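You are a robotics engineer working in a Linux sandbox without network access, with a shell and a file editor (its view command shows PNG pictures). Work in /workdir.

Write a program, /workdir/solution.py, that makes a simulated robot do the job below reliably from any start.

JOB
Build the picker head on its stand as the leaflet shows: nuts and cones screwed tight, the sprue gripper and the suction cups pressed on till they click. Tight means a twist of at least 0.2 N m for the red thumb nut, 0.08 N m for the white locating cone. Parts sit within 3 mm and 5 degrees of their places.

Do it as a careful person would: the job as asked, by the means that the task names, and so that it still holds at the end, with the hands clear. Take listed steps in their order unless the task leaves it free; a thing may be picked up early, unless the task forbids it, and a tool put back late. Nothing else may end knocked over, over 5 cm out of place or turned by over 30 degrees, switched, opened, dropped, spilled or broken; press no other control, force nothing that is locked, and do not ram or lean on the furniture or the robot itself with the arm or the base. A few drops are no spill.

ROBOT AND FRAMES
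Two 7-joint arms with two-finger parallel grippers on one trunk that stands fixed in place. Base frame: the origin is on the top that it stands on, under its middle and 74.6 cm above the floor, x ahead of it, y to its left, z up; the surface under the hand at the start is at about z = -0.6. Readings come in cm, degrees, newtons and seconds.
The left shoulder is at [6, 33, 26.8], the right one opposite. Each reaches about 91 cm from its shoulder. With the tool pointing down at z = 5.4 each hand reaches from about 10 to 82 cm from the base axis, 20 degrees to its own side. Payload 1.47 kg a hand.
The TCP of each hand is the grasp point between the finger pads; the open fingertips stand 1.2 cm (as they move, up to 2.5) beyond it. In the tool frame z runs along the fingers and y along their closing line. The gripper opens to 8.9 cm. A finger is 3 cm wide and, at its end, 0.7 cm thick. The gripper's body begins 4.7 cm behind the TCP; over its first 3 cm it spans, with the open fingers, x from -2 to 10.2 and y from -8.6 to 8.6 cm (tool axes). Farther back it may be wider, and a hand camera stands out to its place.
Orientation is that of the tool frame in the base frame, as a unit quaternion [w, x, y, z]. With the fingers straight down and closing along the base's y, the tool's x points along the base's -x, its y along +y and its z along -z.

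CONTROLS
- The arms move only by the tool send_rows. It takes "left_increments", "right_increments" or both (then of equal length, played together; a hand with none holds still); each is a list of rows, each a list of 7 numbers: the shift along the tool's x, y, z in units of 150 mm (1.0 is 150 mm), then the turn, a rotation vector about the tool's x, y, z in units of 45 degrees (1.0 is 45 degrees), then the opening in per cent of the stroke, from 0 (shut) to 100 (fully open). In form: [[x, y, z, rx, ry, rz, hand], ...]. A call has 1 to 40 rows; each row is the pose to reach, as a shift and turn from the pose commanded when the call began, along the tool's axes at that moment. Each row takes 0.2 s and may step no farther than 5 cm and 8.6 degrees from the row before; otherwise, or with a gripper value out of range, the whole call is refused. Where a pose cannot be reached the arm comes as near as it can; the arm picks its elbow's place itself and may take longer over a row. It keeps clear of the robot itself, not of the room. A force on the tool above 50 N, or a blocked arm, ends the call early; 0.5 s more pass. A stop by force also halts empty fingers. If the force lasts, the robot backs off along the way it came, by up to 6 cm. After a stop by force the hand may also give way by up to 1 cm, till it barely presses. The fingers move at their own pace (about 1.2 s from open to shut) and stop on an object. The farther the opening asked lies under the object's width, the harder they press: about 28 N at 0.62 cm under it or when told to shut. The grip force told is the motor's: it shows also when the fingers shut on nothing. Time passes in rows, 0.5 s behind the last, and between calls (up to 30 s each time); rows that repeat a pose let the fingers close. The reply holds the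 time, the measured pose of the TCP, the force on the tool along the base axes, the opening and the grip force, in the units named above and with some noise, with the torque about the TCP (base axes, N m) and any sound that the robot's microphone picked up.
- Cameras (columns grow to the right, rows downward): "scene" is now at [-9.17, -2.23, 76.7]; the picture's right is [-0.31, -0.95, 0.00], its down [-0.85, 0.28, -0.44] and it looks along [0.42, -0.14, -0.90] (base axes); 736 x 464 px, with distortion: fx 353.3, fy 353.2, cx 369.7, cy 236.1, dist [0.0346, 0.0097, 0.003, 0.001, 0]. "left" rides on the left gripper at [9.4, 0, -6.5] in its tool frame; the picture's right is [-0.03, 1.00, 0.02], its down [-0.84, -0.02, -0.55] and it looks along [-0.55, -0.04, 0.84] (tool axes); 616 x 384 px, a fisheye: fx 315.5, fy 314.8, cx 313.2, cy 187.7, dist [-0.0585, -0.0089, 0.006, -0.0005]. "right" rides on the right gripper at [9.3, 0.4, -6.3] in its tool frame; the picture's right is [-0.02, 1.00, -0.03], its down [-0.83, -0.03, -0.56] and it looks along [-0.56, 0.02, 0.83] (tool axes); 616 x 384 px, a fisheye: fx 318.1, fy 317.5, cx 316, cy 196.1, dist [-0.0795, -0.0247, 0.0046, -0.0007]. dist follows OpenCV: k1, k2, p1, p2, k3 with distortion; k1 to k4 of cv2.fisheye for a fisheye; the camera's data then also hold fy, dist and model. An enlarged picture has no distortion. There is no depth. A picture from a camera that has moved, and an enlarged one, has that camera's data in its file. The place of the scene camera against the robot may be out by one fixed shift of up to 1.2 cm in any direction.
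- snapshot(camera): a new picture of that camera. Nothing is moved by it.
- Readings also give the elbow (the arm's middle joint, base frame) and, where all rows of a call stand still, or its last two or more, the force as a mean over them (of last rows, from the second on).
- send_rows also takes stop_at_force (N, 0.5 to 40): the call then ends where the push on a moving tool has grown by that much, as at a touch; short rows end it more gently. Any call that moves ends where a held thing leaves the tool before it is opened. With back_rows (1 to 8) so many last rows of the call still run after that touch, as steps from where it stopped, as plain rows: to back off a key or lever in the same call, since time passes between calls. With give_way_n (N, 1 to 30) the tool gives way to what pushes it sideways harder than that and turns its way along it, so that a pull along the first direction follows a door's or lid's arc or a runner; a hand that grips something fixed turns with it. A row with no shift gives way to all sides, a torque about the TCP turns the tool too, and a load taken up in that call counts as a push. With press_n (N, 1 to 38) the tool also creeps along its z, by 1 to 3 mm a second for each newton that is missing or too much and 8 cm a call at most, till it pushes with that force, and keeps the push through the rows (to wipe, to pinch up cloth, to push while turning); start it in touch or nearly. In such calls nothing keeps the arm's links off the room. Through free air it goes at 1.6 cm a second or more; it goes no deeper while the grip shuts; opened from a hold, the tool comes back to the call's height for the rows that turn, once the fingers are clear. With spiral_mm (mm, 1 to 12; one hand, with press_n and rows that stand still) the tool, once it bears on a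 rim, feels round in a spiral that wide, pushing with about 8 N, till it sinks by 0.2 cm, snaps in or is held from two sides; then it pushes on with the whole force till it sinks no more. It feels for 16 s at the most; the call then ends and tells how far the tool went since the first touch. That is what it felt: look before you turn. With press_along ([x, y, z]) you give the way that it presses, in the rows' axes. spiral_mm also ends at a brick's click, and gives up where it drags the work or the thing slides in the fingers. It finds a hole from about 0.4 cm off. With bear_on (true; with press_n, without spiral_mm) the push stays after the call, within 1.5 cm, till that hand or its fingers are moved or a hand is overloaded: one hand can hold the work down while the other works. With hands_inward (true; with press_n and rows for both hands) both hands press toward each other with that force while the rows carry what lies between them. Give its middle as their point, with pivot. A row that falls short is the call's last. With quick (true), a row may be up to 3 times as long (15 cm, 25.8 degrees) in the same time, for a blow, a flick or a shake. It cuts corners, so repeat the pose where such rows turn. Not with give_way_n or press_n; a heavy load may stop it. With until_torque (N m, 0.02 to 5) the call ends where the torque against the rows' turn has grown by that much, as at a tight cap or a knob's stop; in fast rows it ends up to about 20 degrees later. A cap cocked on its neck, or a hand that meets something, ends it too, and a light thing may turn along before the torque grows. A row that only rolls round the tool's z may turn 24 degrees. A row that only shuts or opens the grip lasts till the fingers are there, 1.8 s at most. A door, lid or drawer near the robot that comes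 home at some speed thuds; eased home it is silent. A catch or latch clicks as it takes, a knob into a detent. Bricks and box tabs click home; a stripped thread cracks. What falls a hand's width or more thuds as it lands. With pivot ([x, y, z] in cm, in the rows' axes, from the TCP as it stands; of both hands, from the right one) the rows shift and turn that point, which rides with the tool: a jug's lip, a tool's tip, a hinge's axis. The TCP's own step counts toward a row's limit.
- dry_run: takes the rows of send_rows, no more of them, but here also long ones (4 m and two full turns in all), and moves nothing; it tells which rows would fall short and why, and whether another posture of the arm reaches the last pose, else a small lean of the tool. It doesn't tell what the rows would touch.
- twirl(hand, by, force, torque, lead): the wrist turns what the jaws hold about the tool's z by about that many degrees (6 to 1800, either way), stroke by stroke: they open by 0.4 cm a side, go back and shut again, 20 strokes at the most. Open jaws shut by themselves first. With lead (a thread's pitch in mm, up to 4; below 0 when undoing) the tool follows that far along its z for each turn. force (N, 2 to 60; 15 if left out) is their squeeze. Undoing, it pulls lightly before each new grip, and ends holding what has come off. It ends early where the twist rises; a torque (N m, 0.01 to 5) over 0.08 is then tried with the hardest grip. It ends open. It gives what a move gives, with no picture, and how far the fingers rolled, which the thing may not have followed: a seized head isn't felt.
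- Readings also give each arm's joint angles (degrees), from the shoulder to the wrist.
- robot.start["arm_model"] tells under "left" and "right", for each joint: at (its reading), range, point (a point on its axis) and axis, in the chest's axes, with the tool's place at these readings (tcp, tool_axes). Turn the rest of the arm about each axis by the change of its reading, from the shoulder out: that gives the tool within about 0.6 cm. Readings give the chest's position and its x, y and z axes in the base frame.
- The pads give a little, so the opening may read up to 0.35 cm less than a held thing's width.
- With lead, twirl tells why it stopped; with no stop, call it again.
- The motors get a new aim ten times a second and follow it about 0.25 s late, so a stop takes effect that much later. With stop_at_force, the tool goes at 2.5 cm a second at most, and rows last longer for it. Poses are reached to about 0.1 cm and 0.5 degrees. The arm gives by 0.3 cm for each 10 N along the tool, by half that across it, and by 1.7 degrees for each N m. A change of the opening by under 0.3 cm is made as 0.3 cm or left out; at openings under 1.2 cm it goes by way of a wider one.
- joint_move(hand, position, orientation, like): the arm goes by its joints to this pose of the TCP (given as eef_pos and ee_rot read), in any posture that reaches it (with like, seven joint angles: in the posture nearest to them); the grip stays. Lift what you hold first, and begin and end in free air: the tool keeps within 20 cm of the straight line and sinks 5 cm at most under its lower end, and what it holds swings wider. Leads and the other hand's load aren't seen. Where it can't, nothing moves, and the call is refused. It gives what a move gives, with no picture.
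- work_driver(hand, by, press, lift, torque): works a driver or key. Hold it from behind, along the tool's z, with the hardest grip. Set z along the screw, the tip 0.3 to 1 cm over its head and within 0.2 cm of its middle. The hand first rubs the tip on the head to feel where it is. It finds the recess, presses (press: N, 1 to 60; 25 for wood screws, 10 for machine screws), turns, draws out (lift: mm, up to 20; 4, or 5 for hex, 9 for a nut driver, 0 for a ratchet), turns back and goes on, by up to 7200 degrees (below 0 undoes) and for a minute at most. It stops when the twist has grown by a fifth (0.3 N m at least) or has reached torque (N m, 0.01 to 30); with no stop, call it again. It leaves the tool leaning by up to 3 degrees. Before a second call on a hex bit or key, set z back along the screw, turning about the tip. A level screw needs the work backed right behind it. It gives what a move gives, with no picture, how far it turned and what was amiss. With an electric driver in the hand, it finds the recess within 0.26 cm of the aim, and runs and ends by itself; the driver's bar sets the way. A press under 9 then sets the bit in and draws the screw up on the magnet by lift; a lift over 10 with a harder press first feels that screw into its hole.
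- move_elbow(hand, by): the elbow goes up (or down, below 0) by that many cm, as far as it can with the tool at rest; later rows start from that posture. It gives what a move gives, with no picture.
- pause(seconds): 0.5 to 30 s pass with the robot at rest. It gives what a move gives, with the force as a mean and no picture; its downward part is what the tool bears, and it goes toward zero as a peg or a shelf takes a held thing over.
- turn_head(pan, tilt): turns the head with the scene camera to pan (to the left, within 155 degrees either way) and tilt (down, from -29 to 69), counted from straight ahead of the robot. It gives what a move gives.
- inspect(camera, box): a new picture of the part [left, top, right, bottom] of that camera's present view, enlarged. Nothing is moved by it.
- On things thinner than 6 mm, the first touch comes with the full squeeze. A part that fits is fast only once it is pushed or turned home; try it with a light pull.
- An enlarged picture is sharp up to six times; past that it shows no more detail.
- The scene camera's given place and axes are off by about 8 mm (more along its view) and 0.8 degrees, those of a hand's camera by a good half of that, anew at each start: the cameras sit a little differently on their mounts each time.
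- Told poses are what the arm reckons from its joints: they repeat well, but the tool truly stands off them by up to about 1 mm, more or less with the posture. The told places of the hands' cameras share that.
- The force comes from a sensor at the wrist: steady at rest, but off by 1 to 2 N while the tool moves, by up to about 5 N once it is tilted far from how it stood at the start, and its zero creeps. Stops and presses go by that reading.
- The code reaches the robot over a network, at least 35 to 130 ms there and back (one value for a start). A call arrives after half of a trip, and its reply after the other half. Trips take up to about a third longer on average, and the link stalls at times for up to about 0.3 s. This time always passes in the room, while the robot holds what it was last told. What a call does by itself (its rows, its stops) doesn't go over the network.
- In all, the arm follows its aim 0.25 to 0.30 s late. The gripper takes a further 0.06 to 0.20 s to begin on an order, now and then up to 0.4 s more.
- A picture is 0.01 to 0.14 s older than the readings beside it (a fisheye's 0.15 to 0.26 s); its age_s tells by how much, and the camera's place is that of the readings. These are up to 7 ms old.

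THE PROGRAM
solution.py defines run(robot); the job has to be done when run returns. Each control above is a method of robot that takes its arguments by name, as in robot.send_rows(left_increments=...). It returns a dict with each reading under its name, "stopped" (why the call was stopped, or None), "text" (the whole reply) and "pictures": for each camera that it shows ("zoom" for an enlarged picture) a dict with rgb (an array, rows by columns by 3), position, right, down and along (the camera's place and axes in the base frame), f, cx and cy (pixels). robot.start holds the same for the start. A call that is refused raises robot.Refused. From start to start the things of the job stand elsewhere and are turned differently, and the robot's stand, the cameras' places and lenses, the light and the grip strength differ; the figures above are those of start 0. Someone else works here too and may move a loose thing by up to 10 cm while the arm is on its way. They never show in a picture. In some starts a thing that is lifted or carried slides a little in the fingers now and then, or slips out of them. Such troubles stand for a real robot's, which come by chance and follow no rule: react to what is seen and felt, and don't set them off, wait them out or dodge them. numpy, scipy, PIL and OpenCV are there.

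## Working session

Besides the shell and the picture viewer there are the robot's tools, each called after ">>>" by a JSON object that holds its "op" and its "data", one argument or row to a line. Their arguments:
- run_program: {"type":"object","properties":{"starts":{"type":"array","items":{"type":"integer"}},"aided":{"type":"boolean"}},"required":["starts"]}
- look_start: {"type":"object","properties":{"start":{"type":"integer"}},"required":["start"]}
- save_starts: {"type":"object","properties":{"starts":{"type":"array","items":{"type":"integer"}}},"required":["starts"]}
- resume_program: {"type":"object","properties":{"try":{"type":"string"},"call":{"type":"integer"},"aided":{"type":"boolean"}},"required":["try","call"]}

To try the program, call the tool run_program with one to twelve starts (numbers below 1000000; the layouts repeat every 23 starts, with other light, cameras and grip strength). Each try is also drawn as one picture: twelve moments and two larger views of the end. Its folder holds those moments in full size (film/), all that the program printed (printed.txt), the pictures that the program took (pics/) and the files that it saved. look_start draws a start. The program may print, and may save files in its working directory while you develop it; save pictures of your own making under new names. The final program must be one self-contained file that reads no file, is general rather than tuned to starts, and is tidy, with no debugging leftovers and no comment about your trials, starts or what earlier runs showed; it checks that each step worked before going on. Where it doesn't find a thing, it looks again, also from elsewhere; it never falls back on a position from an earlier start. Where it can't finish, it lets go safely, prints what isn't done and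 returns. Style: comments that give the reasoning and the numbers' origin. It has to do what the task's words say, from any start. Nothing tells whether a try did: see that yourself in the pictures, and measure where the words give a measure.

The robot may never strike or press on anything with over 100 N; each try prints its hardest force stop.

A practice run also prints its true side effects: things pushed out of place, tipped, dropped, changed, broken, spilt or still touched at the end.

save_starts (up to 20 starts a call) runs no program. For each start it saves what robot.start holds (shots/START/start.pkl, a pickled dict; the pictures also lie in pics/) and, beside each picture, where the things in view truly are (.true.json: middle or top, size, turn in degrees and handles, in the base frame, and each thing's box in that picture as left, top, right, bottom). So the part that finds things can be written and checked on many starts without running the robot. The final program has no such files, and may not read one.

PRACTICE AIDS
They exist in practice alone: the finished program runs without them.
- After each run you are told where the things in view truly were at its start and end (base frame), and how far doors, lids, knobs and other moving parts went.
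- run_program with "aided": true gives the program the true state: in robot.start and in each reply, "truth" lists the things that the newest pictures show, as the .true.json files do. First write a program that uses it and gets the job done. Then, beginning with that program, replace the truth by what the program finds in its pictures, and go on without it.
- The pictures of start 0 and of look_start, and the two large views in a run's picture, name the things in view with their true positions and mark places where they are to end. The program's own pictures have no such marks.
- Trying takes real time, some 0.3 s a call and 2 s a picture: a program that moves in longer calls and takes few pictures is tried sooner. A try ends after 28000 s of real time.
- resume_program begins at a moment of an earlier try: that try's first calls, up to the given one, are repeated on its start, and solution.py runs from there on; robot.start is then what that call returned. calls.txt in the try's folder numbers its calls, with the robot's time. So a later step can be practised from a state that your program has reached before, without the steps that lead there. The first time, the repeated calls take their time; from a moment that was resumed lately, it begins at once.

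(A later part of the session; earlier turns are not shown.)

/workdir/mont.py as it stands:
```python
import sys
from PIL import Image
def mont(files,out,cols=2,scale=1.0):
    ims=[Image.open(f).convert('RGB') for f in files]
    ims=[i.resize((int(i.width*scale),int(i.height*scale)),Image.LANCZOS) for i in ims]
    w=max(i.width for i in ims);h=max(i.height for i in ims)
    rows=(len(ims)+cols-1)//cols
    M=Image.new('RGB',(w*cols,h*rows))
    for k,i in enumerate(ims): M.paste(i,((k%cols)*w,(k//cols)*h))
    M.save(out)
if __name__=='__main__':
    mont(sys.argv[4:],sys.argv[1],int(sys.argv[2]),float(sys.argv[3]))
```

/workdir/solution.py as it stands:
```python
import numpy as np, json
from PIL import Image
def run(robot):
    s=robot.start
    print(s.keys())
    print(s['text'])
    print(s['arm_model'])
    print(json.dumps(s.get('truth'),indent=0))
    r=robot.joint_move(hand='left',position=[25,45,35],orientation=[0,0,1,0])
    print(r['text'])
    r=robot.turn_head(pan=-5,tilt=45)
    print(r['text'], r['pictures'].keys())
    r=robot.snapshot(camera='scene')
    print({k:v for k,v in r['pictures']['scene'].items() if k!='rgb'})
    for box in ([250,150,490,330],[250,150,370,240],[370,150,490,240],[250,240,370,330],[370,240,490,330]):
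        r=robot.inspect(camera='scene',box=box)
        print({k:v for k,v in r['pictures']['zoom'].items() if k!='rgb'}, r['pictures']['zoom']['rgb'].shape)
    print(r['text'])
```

View /workdir/tmp/a.png

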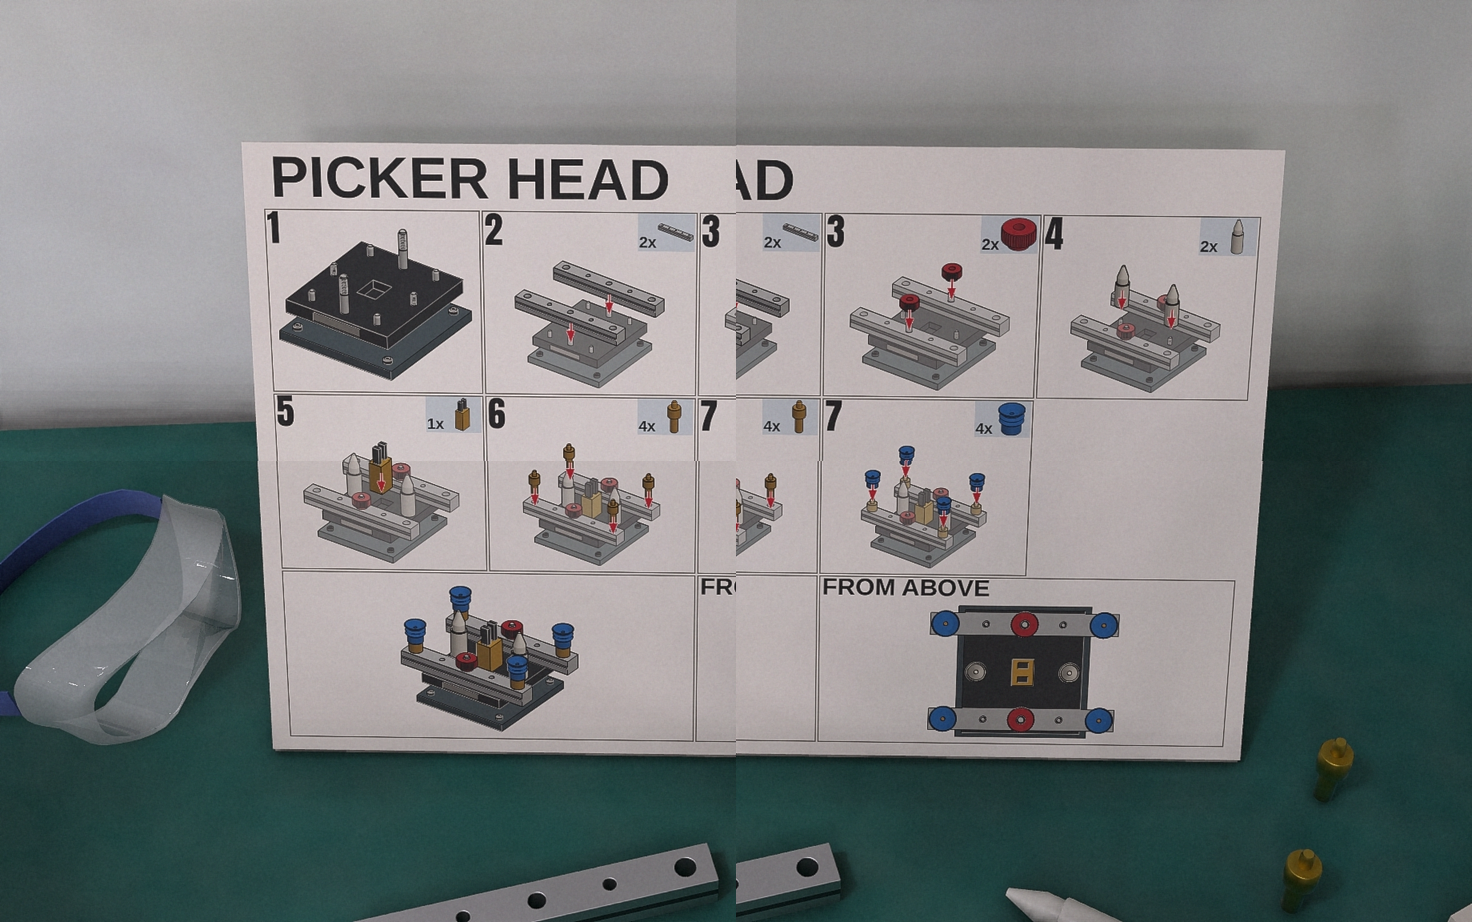

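View /workdir/tmp/b.png

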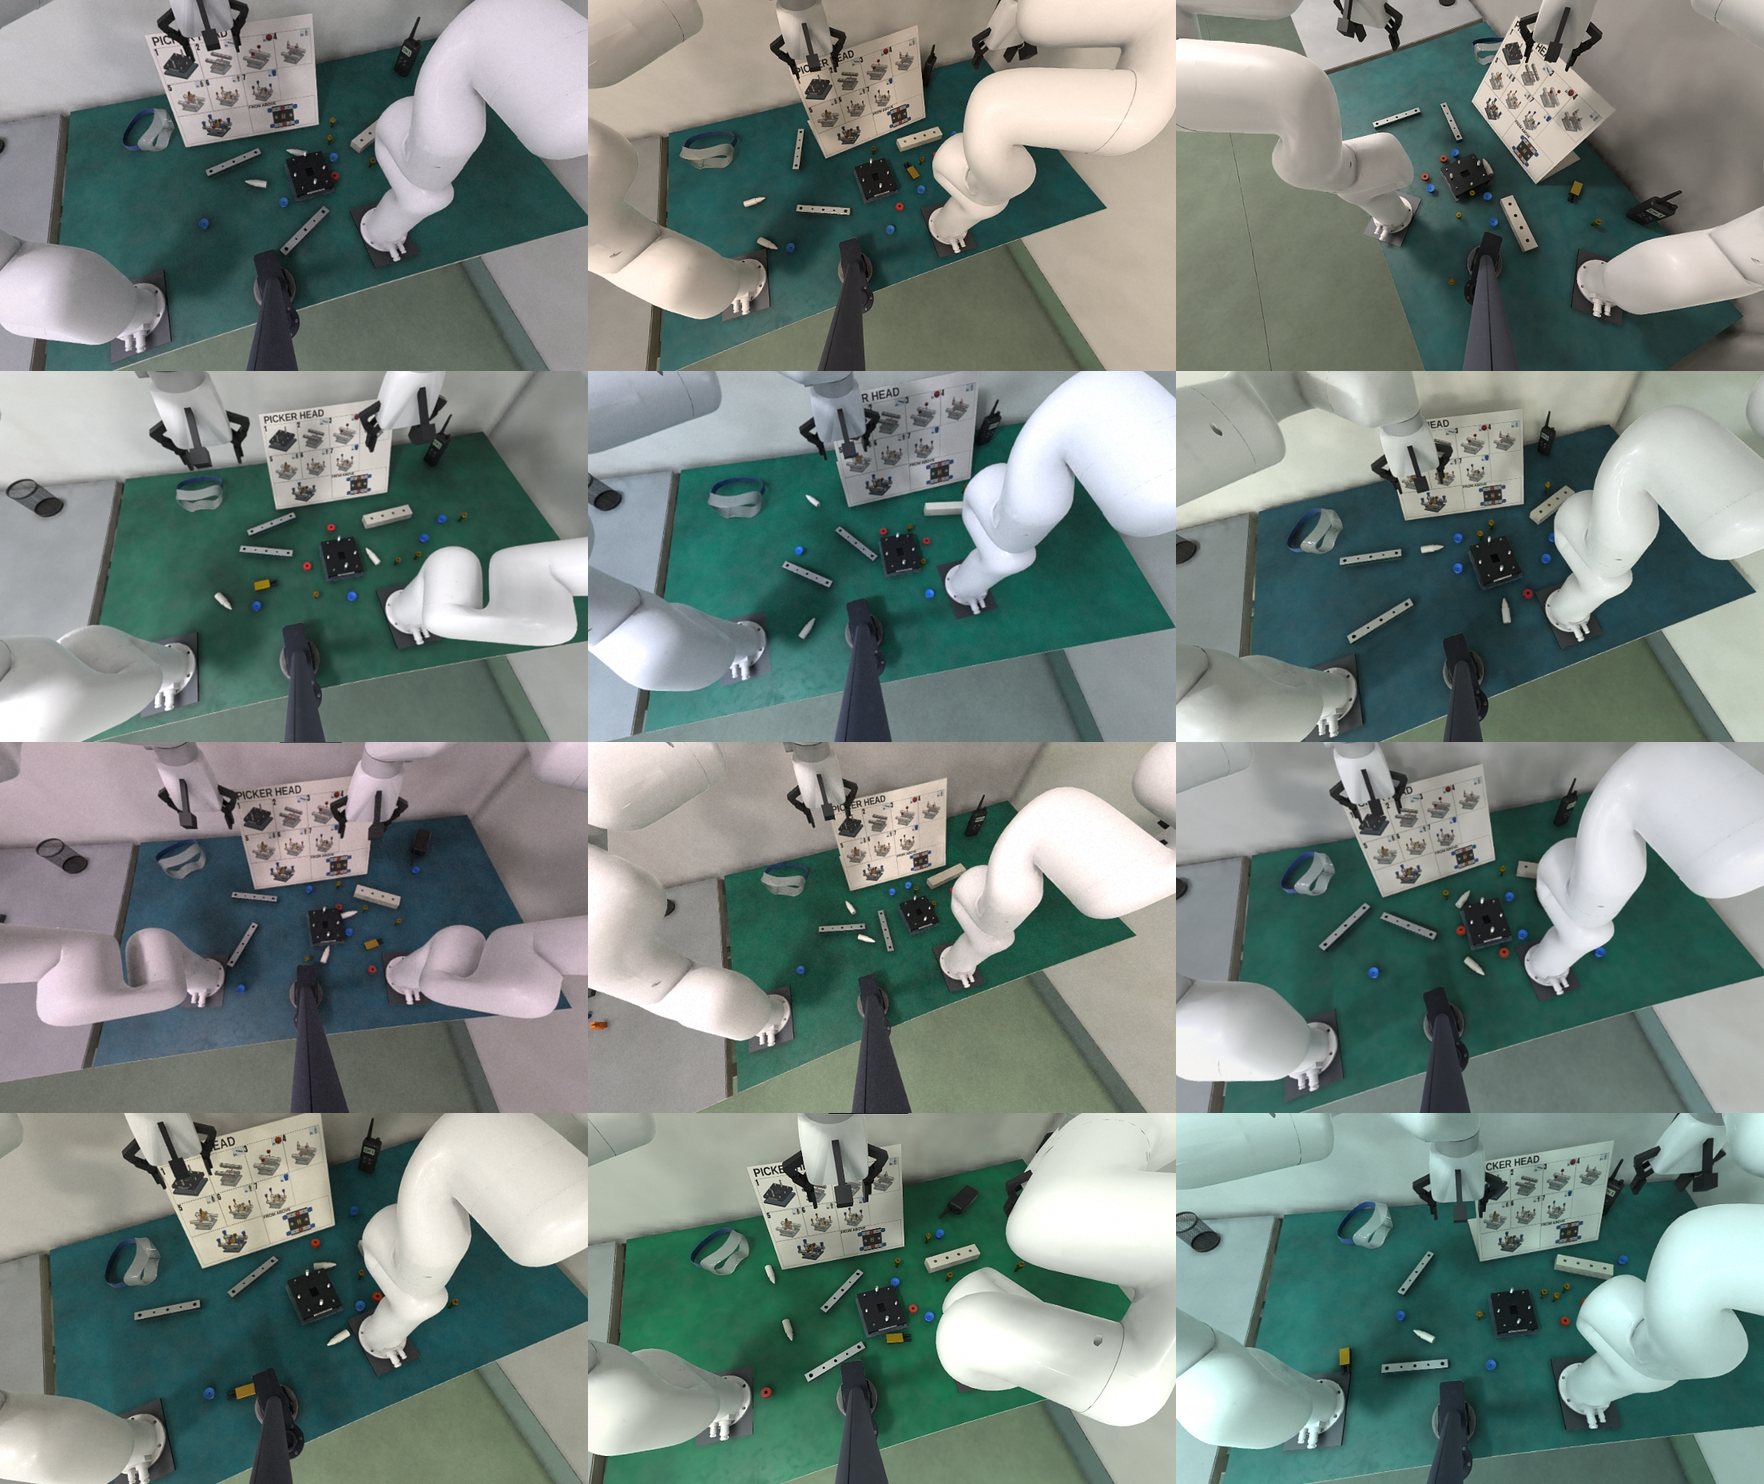

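```bash
cd /workdir; cat > tr.py <<'E'
import json,glob,pickle,sys
for s in map(int,sys.argv[1:]):
    T={}
    for f in glob.glob(f'shots/{s}/pics/*.true.json'):
        for t in json.load(open(f))['things']:
            T[(t['name'],tuple(t.get('centre',t.get('top',[]))))]=t
    st=pickle.load(open(f'shots/{s}/start.pkl','rb'))
    print('---',s,st['left_eef_pos'],st['right_eef_pos'],st['head pan, tilt'],st['chest position'],st['left_joint angles'],st['right_joint angles'])
    o={}
    for k in sorted(T):
        t=T[k]; o.setdefault((t['name'],tuple(t['size'])),[]).append(f"{k[1]} y{t['yaw']:.0f} t{t['tilt']}")
    for k,v in o.items(): print(k[0].split()[-1],k[1],'; '.join(v))
E
python3 tr.py 0 1 2 3 4 5 6 7 8 9 10 11
```

```text
--- 0 [46.25, -2.19, 35.18] [6.88, -73.05, 34.76] [-18.1, 63.9] [-0.0, 0.01, 26.79] [26.7, 12.3, 17.0, 81.9, -3.6, 86.3, -136.4] [-88.8, -15.1, 0.1, 113.0, 0.1, 82.1, 91.2]
rail (17.7, 2.2, 2.0) (12.2, -12.2, 0.4) y-62 t0; (39.9, 1.8, 0.4) y99 t0
cup (2.6, 2.6, 2.5) (21.8, -8.9, 0.6) y-5 t0; (22.6, 14.0, 0.6) y105 t0; (29.4, -42.8, 0.6) y-91 t0; (31.7, -28.3, 0.6) y29 t0
stem (1.7, 1.7, 4.7) (25.2, -52.1, 1.7) y-31 t0; (26.0, -38.4, 1.7) y128 t0; (38.0, -29.2, 1.7) y24 t0; (44.2, -32.7, 1.7) y104 t0
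leaflet (44.5, 20.4, 28.1) (58.9, -7.8, 13.4) y-96 t0
nut (2.6, 2.5, 1.6) (16.0, -46.4, 0.2) y168 t0; (25.7, -26.3, 0.2) y30 t0
gripper (2.0, 2.6, 7.0) (37.3, -56.9, 0.4) y-48 t90
cone (2.0, 2.0, 6.6) (31.0, -2.9, 0.4) y62 t90; (37.6, -18.0, 0.4) y56 t90
--- 1 [46.13, -2.74, 35.69] [41.17, -51.01, 32.02] [-14.8, 64.9] [0.0, -0.0, 26.81] [38.2, 12.7, 4.1, 80.0, -0.8, 87.4, -137.9] [-65.9, -19.8, 32.7, 118.2, 10.7, 79.0, 143.2]
rail (18.3, 2.3, 2.1) (21.9, 6.2, 0.4) y-109 t0; (49.1, 11.1, 0.4) y166 t0
cup (2.7, 2.7, 2.6) (9.2, -13.9, 0.6) y-27 t0; (11.9, 18.3, 0.6) y-27 t0; (20.3, -28.6, 0.6) y146 t0; (39.3, -49.2, 0.6) y171 t0
stem (1.8, 1.8, 4.9) (14.5, -41.5, 1.8) y171 t0; (31.2, -32.5, 1.8) y77 t0; (34.3, -45.2, 1.8) y149 t0; (40.3, -16.4, 1.8) y96 t0
leaflet (45.1, 20.7, 28.5) (57.4, -18.1, 13.6) y-78 t0
nut (2.7, 2.6, 1.7) (16.4, -19.4, 0.2) y-174 t0; (32.8, -39.5, 0.2) y39 t0
gripper (2.1, 2.7, 7.3) (28.8, -28.0, 0.4) y13 t90
cone (2.1, 2.1, 6.9) (15.2, 25.5, 0.4) y-129 t90; (31.6, 28.8, 0.4) y-84 t90
--- 2 [42.51, 44.1, 32.38] [46.27, 0.14, 34.57] [17.8, 67.0] [0.01, -0.0, 26.81] [-36.6, -19.9, 16.4, 120.3, 5.6, 78.9, 157.8] [28.9, 9.0, 11.8, 86.9, -1.8, 84.3, -139.3]
rail (18.6, 2.3, 2.1) (42.3, 47.9, 0.4) y133 t0; (47.4, 27.4, 0.4) y-140 t0
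cup (2.7, 2.7, 2.6) (13.4, 0.8, 0.7) y-146 t0; (18.1, 24.4, 0.7) y174 t0; (21.3, 5.0, 0.7) y5 t0; (34.1, 21.1, 0.7) y-60 t0
stem (1.8, 1.8, 5.0) (-7.7, 7.5, 1.9) y-104 t0; (11.7, 11.9, 1.9) y176 t0; (20.2, 10.1, 1.9) y-63 t0; (23.1, -29.6, 1.9) y74 t0
leaflet (43.5, 20.0, 27.5) (53.6, 0.2, 13.1) y-131 t0
nut (2.7, 2.6, 1.7) (21.9, 28.1, 0.2) y-113 t0; (30.9, 24.5, 0.2) y-30 t0
gripper (2.1, 2.7, 7.4) (32.4, -22.3, 0.4) y170 t90
cone (2.1, 2.1, 7.0) (20.5, 38.3, 0.4) y63 t90; (32.8, 8.5, 0.4) y45 t90
--- 3 [38.26, 8.38, 36.47] [35.83, -29.37, 35.71] [-13.4, 63.2] [0.0, 0.01, 26.8] [45.6, -13.8, -7.1, 108.9, -1.7, 84.8, -141.1] [61.2, -45.1, -33.6, 125.0, -23.2, 94.7, -145.8]
rail (17.0, 2.1, 1.9) (34.4, 3.9, 0.1) y-109 t0; (44.4, 0.5, 0.1) y103 t0
cup (2.5, 2.5, 2.4) (13.6, -18.6, 0.3) y-134 t0; (17.0, 9.3, 0.3) y174 t0; (27.4, -47.3, 0.3) y-11 t0; (33.1, -56.2, 0.3) y94 t0
stem (1.6, 1.6, 4.5) (16.1, -8.2, 1.4) y-161 t0; (21.2, -35.5, 1.4) y77 t0; (21.6, -42.3, 1.4) y96 t0; (31.8, -62.5, 1.4) y-140 t0
nut (2.5, 2.4, 1.5) (26.4, -7.8, -0.1) y-118 t0; (38.6, -19.0, -0.1) y-103 t0
gripper (1.9, 2.5, 6.8) (23.2, 5.7, 0.1) y-89 t90
rack (16.4, 3.9, 2.7) (38.5, -38.9, 0.5) y-87 t0
cone (1.9, 1.9, 6.4) (20.8, 18.5, 0.1) y-145 t90; (25.4, -29.2, 0.1) y19 t90
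--- 4 [38.64, -6.24, 29.36] [6.75, -73.06, 32.48] [-14.9, 67.2] [-0.0, -0.02, 26.8] [47.2, 6.1, 3.2, 98.8, -0.3, 75.1, -129.7] [-85.4, -15.2, -3.0, 116.8, -0.9, 78.5, 91.9]
rail (16.3, 2.0, 1.8) (21.2, 12.6, 0.9) y51 t0; (27.5, -4.0, 0.9) y35 t0
cup (2.4, 2.4, 2.3) (5.8, -21.1, 1.1) y84 t0; (23.5, -43.4, 1.1) y-178 t0; (28.0, -59.9, 1.1) y137 t0; (29.5, 13.7, 1.1) y-180 t0
stem (1.6, 1.6, 4.3) (5.0, -42.9, 2.2) y-94 t0; (15.4, -22.1, 2.2) y-125 t0; (28.0, -21.9, 2.2) y94 t0; (37.4, -44.6, 2.2) y-149 t0
leaflet (44.6, 20.4, 28.2) (52.3, -27.0, 14.1) y-90 t0
nut (2.4, 2.3, 1.5) (22.5, -26.0, 0.7) y165 t0; (29.4, -13.6, 0.7) y-88 t0
gripper (1.8, 2.4, 6.5) (10.8, -42.3, 0.9) y-168 t90
cone (1.8, 1.8, 6.1) (5.7, 15.0, 0.9) y-47 t90; (47.6, 6.7, 0.9) y34 t90
--- 5 [39.01, -3.27, 29.94] [6.81, -73.04, 29.37] [-19.9, 62.2] [-0.02, 0.0, 26.8] [45.7, 2.2, 2.0, 102.7, -0.1, 75.2, -132.3] [-83.9, -15.2, -4.3, 121.8, -1.2, 73.4, 92.2]
rail (18.8, 2.4, 2.1) (20.3, 17.9, 0.5) y-75 t0; (41.4, 17.8, 0.5) y-99 t0
cup (2.8, 2.8, 2.6) (22.6, -33.9, 0.8) y155 t0; (28.6, -6.9, 0.8) y20 t0; (29.0, -39.4, 0.8) y-50 t0; (39.0, -10.0, 0.8) y55 t0
stem (1.8, 1.8, 5.0) (24.8, -49.4, 2.0) y-27 t0; (37.1, -17.1, 2.0) y-79 t0; (40.0, -21.9, 2.0) y-10 t0; (48.9, -46.5, 2.0) y-177 t0
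leaflet (42.2, 19.3, 26.6) (59.1, -17.3, 12.8) y-99 t0
nut (2.8, 2.6, 1.7) (14.1, -24.1, 0.3) y126 t0; (32.9, -62.4, 0.3) y-152 t0
gripper (2.1, 2.8, 7.5) (16.3, -42.0, 0.5) y178 t90
cone (2.1, 2.1, 7.1) (11.7, -16.1, 0.5) y-14 t90; (38.7, -1.2, 0.5) y-100 t90
--- 6 [39.65, 23.89, 31.64] [36.51, -14.16, 31.56] [0.3, 68.0] [0.01, 0.01, 26.81] [69.0, -36.1, -40.0, 125.8, -22.4, 83.9, -142.7] [59.0, -25.7, -21.9, 125.3, -9.5, 79.0, -139.1]
rail (17.0, 2.1, 1.9) (17.2, 21.5, 0.5) y-26 t0; (36.0, 18.9, 0.5) y-97 t0
cup (2.5, 2.5, 2.4) (2.0, 20.7, 0.8) y-9 t0; (21.3, -15.6, 0.8) y23 t0; (39.1, -1.8, 0.8) y138 t0; (47.3, -44.0, 0.8) y100 t0
stem (1.6, 1.6, 4.5) (11.4, -0.5, 1.8) y18 t0; (24.5, -33.1, 1.8) y5 t0; (30.0, -21.9, 1.8) y-8 t0; (40.5, -12.9, 1.8) y128 t0
leaflet (45.0, 20.7, 28.5) (53.7, -1.4, 13.8) y-81 t0
nut (2.5, 2.4, 1.5) (8.0, -22.3, 0.3) y96 t0; (31.5, -12.7, 0.3) y-3 t0
gripper (1.9, 2.5, 6.8) (17.0, -24.1, 0.5) y-70 t90
cone (1.9, 1.9, 6.4) (13.5, -7.1, 0.5) y-22 t90; (28.8, -16.5, 0.5) y-72 t90
--- 7 [46.24, -1.01, 35.81] [11.1, -72.73, 32.12] [-15.4, 63.9] [0.0, -0.0, 26.81] [30.3, 10.6, 11.4, 82.7, -2.1, 86.9, -138.3] [-82.1, -15.3, -0.6, 117.5, -0.2, 77.8, 97.3]
rail (17.7, 2.2, 2.0) (25.2, -11.2, 0.3) y-2 t0; (30.5, 4.9, 0.3) y-101 t0
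cup (2.6, 2.6, 2.5) (17.9, 21.9, 0.6) y65 t0; (21.8, -49.5, 0.6) y-166 t0; (41.6, -18.6, 0.6) y-125 t0; (43.0, -26.2, 0.6) y-178 t0
stem (1.7, 1.7, 4.7) (19.5, -42.4, 1.7) y172 t0; (30.6, -32.9, 1.7) y-12 t0; (32.8, -51.6, 1.7) y-174 t0; (39.4, -28.3, 1.7) y140 t0
leaflet (44.5, 20.4, 28.1) (59.1, -23.4, 13.4) y-87 t0
nut (2.6, 2.5, 1.6) (24.2, -62.9, 0.1) y-102 t0; (35.8, -43.7, 0.1) y107 t0
gripper (2.0, 2.6, 7.1) (30.6, -64.7, 0.3) y-89 t90
cone (2.0, 2.0, 6.7) (23.7, -3.3, 0.3) y-124 t90; (39.6, 0.1, 0.3) y18 t90
--- 8 [49.88, -0.56, 27.93] [6.87, -73.02, 35.06] [-19.8, 63.4] [-0.0, 0.01, 26.81] [21.9, 15.4, 18.2, 89.9, -4.9, 75.5, -139.2] [-87.0, -15.0, -1.5, 112.4, -0.3, 82.7, 91.6]
rail (18.3, 2.3, 2.1) (30.9, 1.8, 0.7) y47 t0; (37.2, 19.7, 0.7) y-56 t0
cup (2.7, 2.7, 2.6) (4.0, -48.7, 1.0) y166 t0; (16.5, -30.0, 1.0) y65 t0; (19.7, 14.5, 1.0) y-81 t0; (30.1, -31.7, 1.0) y114 t0
stem (1.8, 1.8, 4.9) (22.6, -49.3, 2.1) y54 t0; (26.0, -57.3, 2.1) y54 t0; (37.3, -12.4, 2.1) y31 t0; (40.1, -33.3, 2.1) y-81 t0
leaflet (41.1, 18.8, 26.0) (55.2, -12.7, 12.7) y-87 t0
nut (2.7, 2.6, 1.7) (13.2, -22.7, 0.5) y-156 t0; (24.3, -13.0, 0.5) y-147 t0
gripper (2.1, 2.7, 7.3) (26.7, -41.9, 0.7) y173 t90
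cone (2.1, 2.1, 6.9) (12.0, -13.0, 0.7) y-152 t90; (35.1, -17.7, 0.7) y-52 t90
--- 9 [46.29, -0.68, 33.65] [6.82, -73.03, 30.62] [-23.2, 64.7] [-0.01, -0.01, 26.79] [29.9, 9.6, 11.2, 87.6, -1.9, 83.1, -138.8] [-86.5, -15.3, -2.1, 119.9, -0.6, 75.4, 91.7]
rail (18.0, 2.3, 2.0) (36.7, 19.0, 0.4) y-101 t0; (37.4, -7.0, 0.4) y-70 t0
cup (2.7, 2.7, 2.5) (9.8, 14.4, 0.7) y-73 t0; (15.9, -31.5, 0.7) y-116 t0; (23.3, -42.9, 0.7) y-4 t0; (47.4, -46.0, 0.7) y5 t0
stem (1.7, 1.7, 4.8) (6.0, -54.9, 1.8) y142 t0; (17.3, -50.6, 1.8) y-132 t0; (24.6, -36.2, 1.8) y-85 t0; (25.4, -50.2, 1.8) y-81 t0
leaflet (44.8, 20.6, 28.3) (56.7, -16.2, 13.6) y-92 t0
nut (2.7, 2.5, 1.6) (16.7, -37.5, 0.2) y138 t0; (41.3, -29.1, 0.2) y61 t0
gripper (2.0, 2.7, 7.2) (6.9, 7.2, 0.4) y83 t90
cone (2.0, 2.0, 6.8) (10.0, -21.5, 0.4) y99 t90; (32.6, -28.4, 0.4) y-107 t90
--- 10 [31.87, -3.23, 37.85] [29.38, -43.71, 30.05] [-10.6, 65.6] [-0.01, -0.01, 26.81] [46.3, -5.7, 7.6, 98.5, 0.8, 87.2, -126.2] [-54.7, -48.4, 20.1, 141.2, 15.0, 85.6, 137.8]
rail (17.6, 2.2, 2.0) (10.7, 4.2, 0.7) y111 t0; (32.0, -0.8, 0.7) y-49 t0
cup (2.6, 2.6, 2.5) (18.8, -24.3, 1.0) y3 t0; (22.8, -45.1, 1.0) y147 t0; (31.8, -17.1, 1.0) y-45 t0; (47.5, -35.9, 1.0) y-126 t0
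stem (1.7, 1.7, 4.7) (30.0, -55.7, 2.1) y-14 t0; (30.4, -33.7, 2.1) y118 t0; (38.4, -19.3, 2.1) y73 t0; (46.0, -31.2, 2.1) y-156 t0
nut (2.6, 2.5, 1.6) (6.0, 22.8, 0.5) y37 t0; (22.4, -20.5, 0.5) y174 t0
gripper (2.0, 2.6, 7.0) (14.1, -14.3, 0.7) y-95 t90
rack (17.0, 4.0, 2.8) (37.4, -37.0, 1.1) y-81 t0
cone (2.0, 2.0, 6.6) (22.2, 16.2, 0.7) y-168 t90; (41.8, 20.3, 0.7) y-166 t90
--- 11 [39.01, -3.54, 30.1] [42.91, -47.54, 30.24] [-3.6, 63.3] [-0.01, -0.0, 26.79] [41.3, 2.5, 6.7, 102.0, -0.3, 75.5, -131.9] [-60.7, -19.7, 33.6, 120.9, 11.1, 75.9, 148.6]
rail (17.1, 2.1, 1.9) (14.0, 9.6, 0.2) y-89 t0; (43.4, 9.5, 0.2) y147 t0
cup (2.5, 2.5, 2.4) (13.0, -10.2, 0.4) y167 t0; (28.7, 13.9, 0.4) y177 t0; (32.7, -47.9, 0.4) y-94 t0; (43.6, -54.3, 0.4) y23 t0
stem (1.7, 1.7, 4.6) (27.0, -8.4, 1.5) y50 t0; (31.5, -31.0, 1.5) y49 t0; (32.9, -27.7, 1.5) y14 t0; (34.3, -34.5, 1.5) y-103 t0
nut (2.5, 2.4, 1.6) (24.4, -32.5, 0.0) y-168 t0; (29.9, -39.6, 0.0) y-126 t0
gripper (1.9, 2.5, 6.8) (16.7, 27.9, 0.2) y-171 t90
rack (16.5, 3.9, 2.7) (42.1, -41.9, 0.6) y-108 t0
cone (1.9, 1.9, 6.4) (22.8, 7.4, 0.2) y59 t90; (23.6, -45.3, 0.2) y75 t90
```

```bash
cd /workdir; cat > base0.py <<'E'
import numpy as np, json, time, pickle
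from scipy.spatial.transform import Rotation as Rot
def q2R(q): return Rot.from_quat([q[1],q[2],q[3],q[0]]).as_matrix()
def R2q(R):
    q=Rot.from_matrix(R).as_quat(); return [float(q[3]),float(q[0]),float(q[1]),float(q[2])]
def Rz(a): return Rot.from_euler('z',a,degrees=True).as_matrix()
def Ry(a): return Rot.from_euler('y',a,degrees=True).as_matrix()
def Rx(a): return Rot.from_euler('x',a,degrees=True).as_matrix()
DOWN=np.diag([-1.,1,-1])
def down(yaw=0,pitch=0): return Rz(yaw)@DOWN@Ry(pitch)
class B:
    def __init__(s,robot):
        s.r=robot; s.last=robot.start; s.grip={'left':100,'right':100}; s.log=[]
    def call(s,name,**k):
        s.last=getattr(s.r,name)(**k)
        return s.last
    def pose(s,h): return np.array(s.last[h+'_eef_pos'],float),q2R(s.last[h+'_ee_rot'])
    def rows(s,h,p,R,step=3.0,turn=7.0,grip=None):
        p0,R0=s.pose(h)
        if R is None: R=R0
        d=R0.T@(np.array(p)-p0); w=Rot.from_matrix(R0.T@R).as_rotvec(degrees=True)
        n=int(max(1,np.ceil(np.linalg.norm(d)/step),np.ceil(np.linalg.norm(w)/turn)))
        n=min(n,40)
        g=s.grip[h] if grip is None else grip
        return [[*map(float,d*k/n/15),*map(float,w*k/n/45),g] for k in range(1,n+1)]
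    def move(s,h,p,R=None,step=3.0,grip=None,**k):
        if grip is not None: s.grip[h]=grip
        return s.call('send_rows',**{h+'_increments':s.rows(h,p,R,step)},**k)
    def setgrip(s,h,g,n=1,**k):
        s.grip[h]=g
        return s.call('send_rows',**{h+'_increments':[[0,0,0,0,0,0,g]]*n},**k)
    def jm(s,h,p,R,**k): return s.call('joint_move',hand=h,position=[float(x) for x in p],orientation=R2q(R),**k)
    def snap(s,c,box=None):
        r=s.call('snapshot',camera=c) if box is None else s.call('inspect',camera=c,box=[int(x) for x in box])
        pic=r['pictures'][c if box is None else 'zoom']
        s.log.append(dict(cam=c,pic=pic,box=box,read={k:v for k,v in r.items() if k!='pictures'}))
        return pic
    def brief(s,h):
        r=s.last
        t=[l for l in r['text'].split('\n') if not l.startswith(('left_','right_','chest','head','time'))]
        print(r['time'],r[h+'_eef_pos'],'F',r[h+'_contact_force'],'M',r[h+'_moment'],'w',r[h+'_gripper_width'],r[h+'_grasp_force'],r['stopped'],t)
    def save(s): pickle.dump(s.log,open('log.pkl','wb'))
def proj(pic,P):
    d=np.atleast_2d(P)-pic['position']; x=d@pic['right'];y=d@pic['down'];z=d@pic['along']
    if pic.get('model')=='fisheye':
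        r=np.hypot(x,y);t=np.arctan2(r,z);k=pic['dist'];td=t*(1+k[0]*t**2+k[1]*t**4+k[2]*t**6+k[3]*t**8);a=x/r*td;b=y/r*td
    else: a=x/z;b=y/z
    return np.c_[pic['cx']+pic['f']*a,pic['cy']+pic.get('fy',pic['f'])*b]
E
cat base0.py > solution.py; cat >> solution.py <<'E'
def run(robot):
    b=B(robot)
    t0=time.time()
    b.jm('left',[25,45,35],down())
    h='right'
    cam=np.array([9.3,.4,-6.3]); al=np.array([-.56,.02,.83])
    def look(P,yaw,pitch,d):
        R=down(yaw,pitch); p=np.array(P)-R@(cam+al*d)
        try: r=b.jm(h,p,R)
        except robot.Refused as e: print('ref',e); return
        print(r['right_joint angles'],r['pictures'].keys(),time.time()-t0)
    S=[28,-19,5]
    look(S,30,30,28); b.snap(h); b.snap(h,[216,134,416,258])
    look(S,30,0,22); b.snap(h); b.snap(h,[196,122,436,270])
    look(S,110,-10,24); b.snap(h,[196,122,436,270])
    look([31,-2.9,.4],60,20,22); b.snap(h,[246,152,386,240])
    look([37.3,-56.9,.4],-20,10,22); b.snap(h,[246,152,386,240])
    look([29.4,-42.8,.6],-20,0,18); b.snap(h,[266,165,366,228])
    look([25.2,-52.1,1.7],-60,0,18); b.snap(h,[266,165,366,228])
    look([16,-46.4,.2],-140,0,18); b.snap(h,[266,165,366,228])
    p,R=b.pose(h)
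    r=b.move(h,p+[0,0,10],grip=20); print(r['text'],r['pictures'].keys(),time.time()-t0)
    b.snap(h)
    r=robot.dry_run(right_increments=b.rows(h,[5,-42.9,4],R)); print(r)
    b.save()
E
```

```text
(no output)
```

>>> {"op": "run_program", "data": {
  "starts": [0],
  "aided": true
}}

```text
start 0: the program crashed; ended at 22 s after 19 calls; force stops 0; side effects: none; picture: runs/003_start0/film.png
truly, at the start (base frame, cm): aluminium rail middle [12.2, -12.2, 0.4], turned -62.0 degrees; aluminium rail middle [39.9, 1.8, 0.4], turned 99.0 degrees; brass cup stem middle [44.2, -32.7, 1.7], turned 104.0 degrees; brass cup stem middle [25.2, -52.1, 1.7], turned -31.0 degrees; brass cup stem middle [26.0, -38.4, 1.7], turned 128.0 degrees; brass cup stem middle [38.0, -29.2, 1.7], turned 24.0 degrees; red thumb nut middle [25.7, -26.3, 0.2], turned 30.0 degrees; white locating cone middle [37.6, -18.0, 0.4], turned 56.0 degrees; red thumb nut middle [16.0, -46.4, 0.2], turned 168.0 degrees; white locating cone middle [31.0, -2.9, 0.4], turned 62.0 degrees; blue suction cup middle [22.6, 14.0, 0.6], turned 105.0 degrees; blue suction cup middle [31.7, -28.3, 0.6], turned 29.0 degrees; blue suction cup middle [21.8, -8.9, 0.6], turned -5.0 degrees; blue suction cup middle [29.4, -42.8, 0.6], turned -91.0 degrees; sprue gripper middle [37.3, -56.9, 0.4], turned -48.0 degrees; leaflet middle [58.9, -7.8, 13.4], turned -96.0 degrees
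truly, at the end (base frame, cm): aluminium rail middle [12.2, -12.2, 0.4], turned -62.0 degrees; aluminium rail middle [39.9, 1.8, 0.4], turned 99.0 degrees; brass cup stem middle [44.2, -32.7, 1.7], turned 104.0 degrees; brass cup stem middle [25.2, -52.1, 1.7], turned -31.0 degrees; brass cup stem middle [26.0, -38.4, 1.7], turned 128.0 degrees; brass cup stem middle [38.0, -29.2, 1.7], turned 24.0 degrees; red thumb nut middle [25.7, -26.3, 0.2], turned 30.0 degrees; white locating cone middle [37.6, -18.0, 0.4], turned 56.0 degrees; red thumb nut middle [16.0, -46.4, 0.2], turned 168.0 degrees; white locating cone middle [31.0, -2.9, 0.4], turned 62.0 degrees; blue suction cup middle [22.6, 14.0, 0.6], turned 105.0 degrees; blue suction cup middle [31.7, -28.3, 0.6], turned 29.0 degrees; blue suction cup middle [21.8, -8.9, 0.6], turned -5.0 degrees; blue suction cup middle [29.4, -42.8, 0.6], turned -91.0 degrees; sprue gripper middle [37.3, -56.9, 0.4], turned -48.0 degrees; stem rack middle [36.9, -44.3, 0.8], turned -66.0 degrees
[-68.7, -68.7, 68.6, 121.3, 37.2, 115.8, 127.9] dict_keys([]) 2.902472496032715
[14.3, -50.6, 16.0, 165.2, 13.7, 65.0, 168.6] dict_keys([]) 6.08117938041687
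[55.9, -51.5, -42.4, 158.1, -24.2, 65.7, 106.0] dict_keys([]) 8.8073570728302
[121.0, 41.0, -80.7, 117.6, 33.0, 79.3, 142.7] dict_keys([]) 10.995082378387451
[71.3, 0.8, -109.1, 133.6, -2.4, 56.3, 163.7] dict_keys([]) 12.909749746322632
[99.5, 60.8, -116.5, 166.3, 57.5, 67.5, 132.8] dict_keys([]) 14.509012460708618
[74.2, 60.3, -116.4, 162.7, 56.3, 69.1, 151.1] dict_keys([]) 15.774732112884521
[8.6, -26.9, -43.8, 162.1, 151.7, -41.5, 130.2] dict_keys([]) 18.088584899902344
Traceback (most recent call last):
  File "solution.py", line 69, in run
    p,R=b.pose(h)
        ~~~~~~^^^
  File "solution.py", line 17, in pose
    def pose(s,h): return np.array(s.last[h+'_eef_pos'],float),q2R(s.last[h+'_ee_rot'])
                                   ~~~~~~^^^^^^^^^^^^^^
KeyError: 'right_eef_pos'
```

```bash
cd /workdir; ls runs/003_start0/pics/*.png; python3 mont.py tmp/a.png 2 1 runs/003_start0/pics/00{3,4,6,7,9}_*.png runs/003_start0/pics/011*.png;  python3 mont.py tmp/b.png 2 1 runs/003_start0/pics/01{3,5,7,9}_*.png
```

```text
runs/003_start0/pics/000_left.png
runs/003_start0/pics/000_right.png
runs/003_start0/pics/000_scene.png
runs/003_start0/pics/003_right.png
runs/003_start0/pics/004_zoom.png
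runs/003_start0/pics/007_right.png
runs/003_start0/pics/008_zoom.png
runs/003_start0/pics/010_zoom.png
runs/003_start0/pics/013_zoom.png
runs/003_start0/pics/015_zoom.png
runs/003_start0/pics/017_zoom.png
runs/003_start0/pics/020_zoom.png
runs/003_start0/pics/022_zoom.pngTraceback (most recent call last):
  File "/workdir/mont.py", line 12, in <module>
    mont(sys.argv[4:],sys.argv[1],int(sys.argv[2]),float(sys.argv[3]))
    ~~~~^^^^^^^^^^^^^^^^^^^^^^^^^^^^^^^^^^^^^^^^^^^^^^^^^^^^^^^^^^^^^^
  File "/workdir/mont.py", line 4, in mont
    ims=[Image.open(f).convert('RGB') for f in files]
         ~~~~~~~~~~^^^
    fp = builtins.open(filename, "rb")
FileNotFoundError: [Errno 2] No such file or directory: 'runs/003_start0/pics/006_*.png'
Traceback (most recent call last):
  File "/workdir/mont.py", line 12, in <module>
    mont(sys.argv[4:],sys.argv[1],int(sys.argv[2]),float(sys.argv[3]))
    ~~~~^^^^^^^^^^^^^^^^^^^^^^^^^^^^^^^^^^^^^^^^^^^^^^^^^^^^^^^^^^^^^^
  File "/workdir/mont.py", line 4, in mont
    ims=[Image.open(f).convert('RGB') for f in files]
         ~~~~~~~~~~^^^
FileNotFoundError: [Errno 2] No such file or directory: 'runs/003_start0/pics/019_*.png'
```

View /workdir/tmp/a.png

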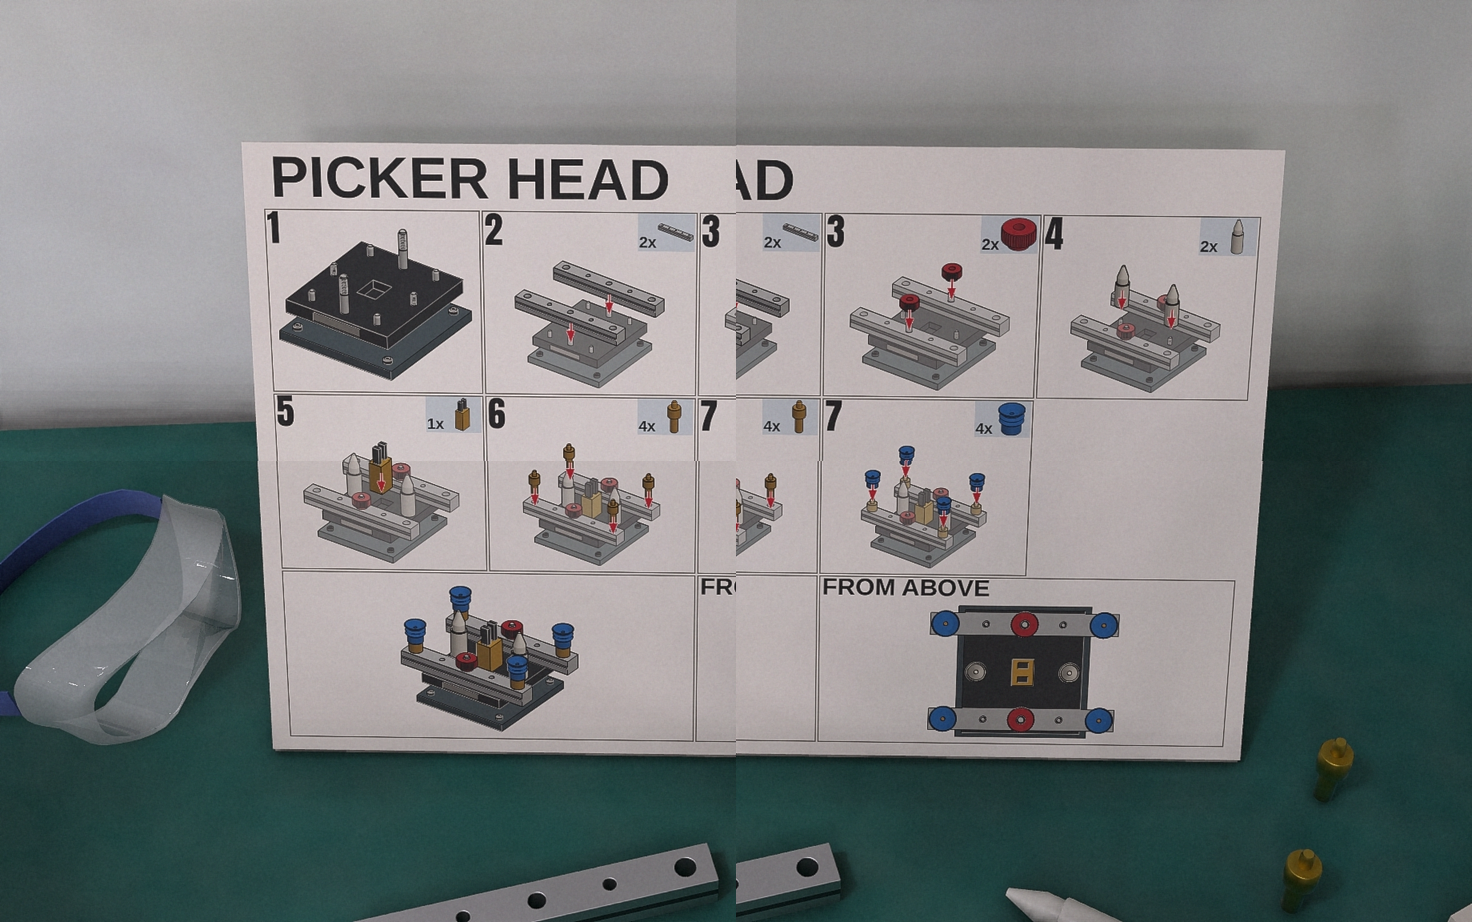

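View /workdir/tmp/b.png

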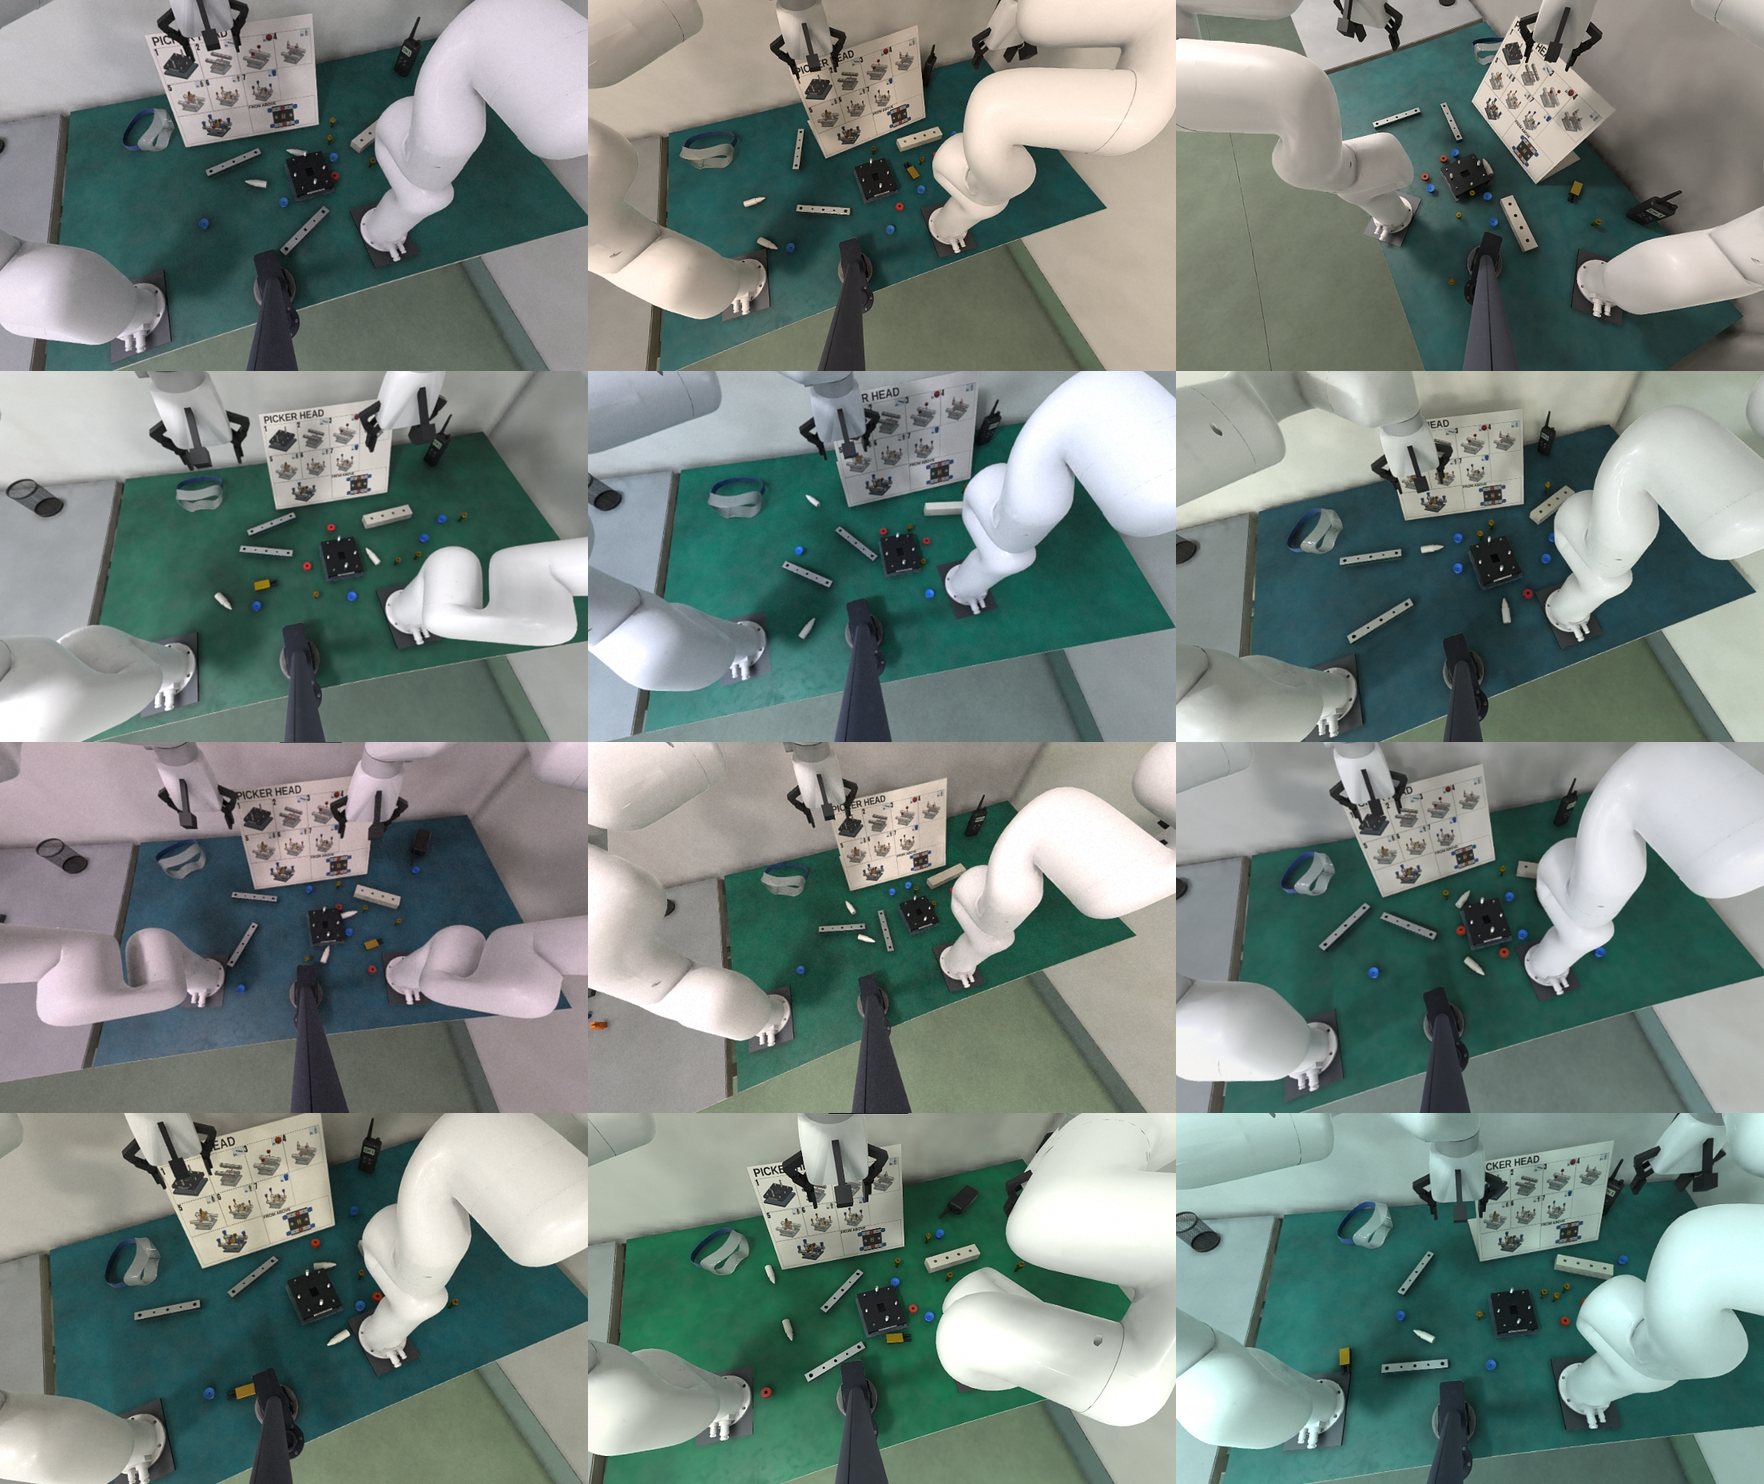

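```bash
cd /workdir; rm tmp/*.png; P=runs/003_start0/pics; python3 mont.py tmp/a.png 2 1 $P/00{4,7,8}_*.png $P/010*.png $P/01{3,5,7}_*.png $P/02{0,2}*.png
```

```text
(no output)
```

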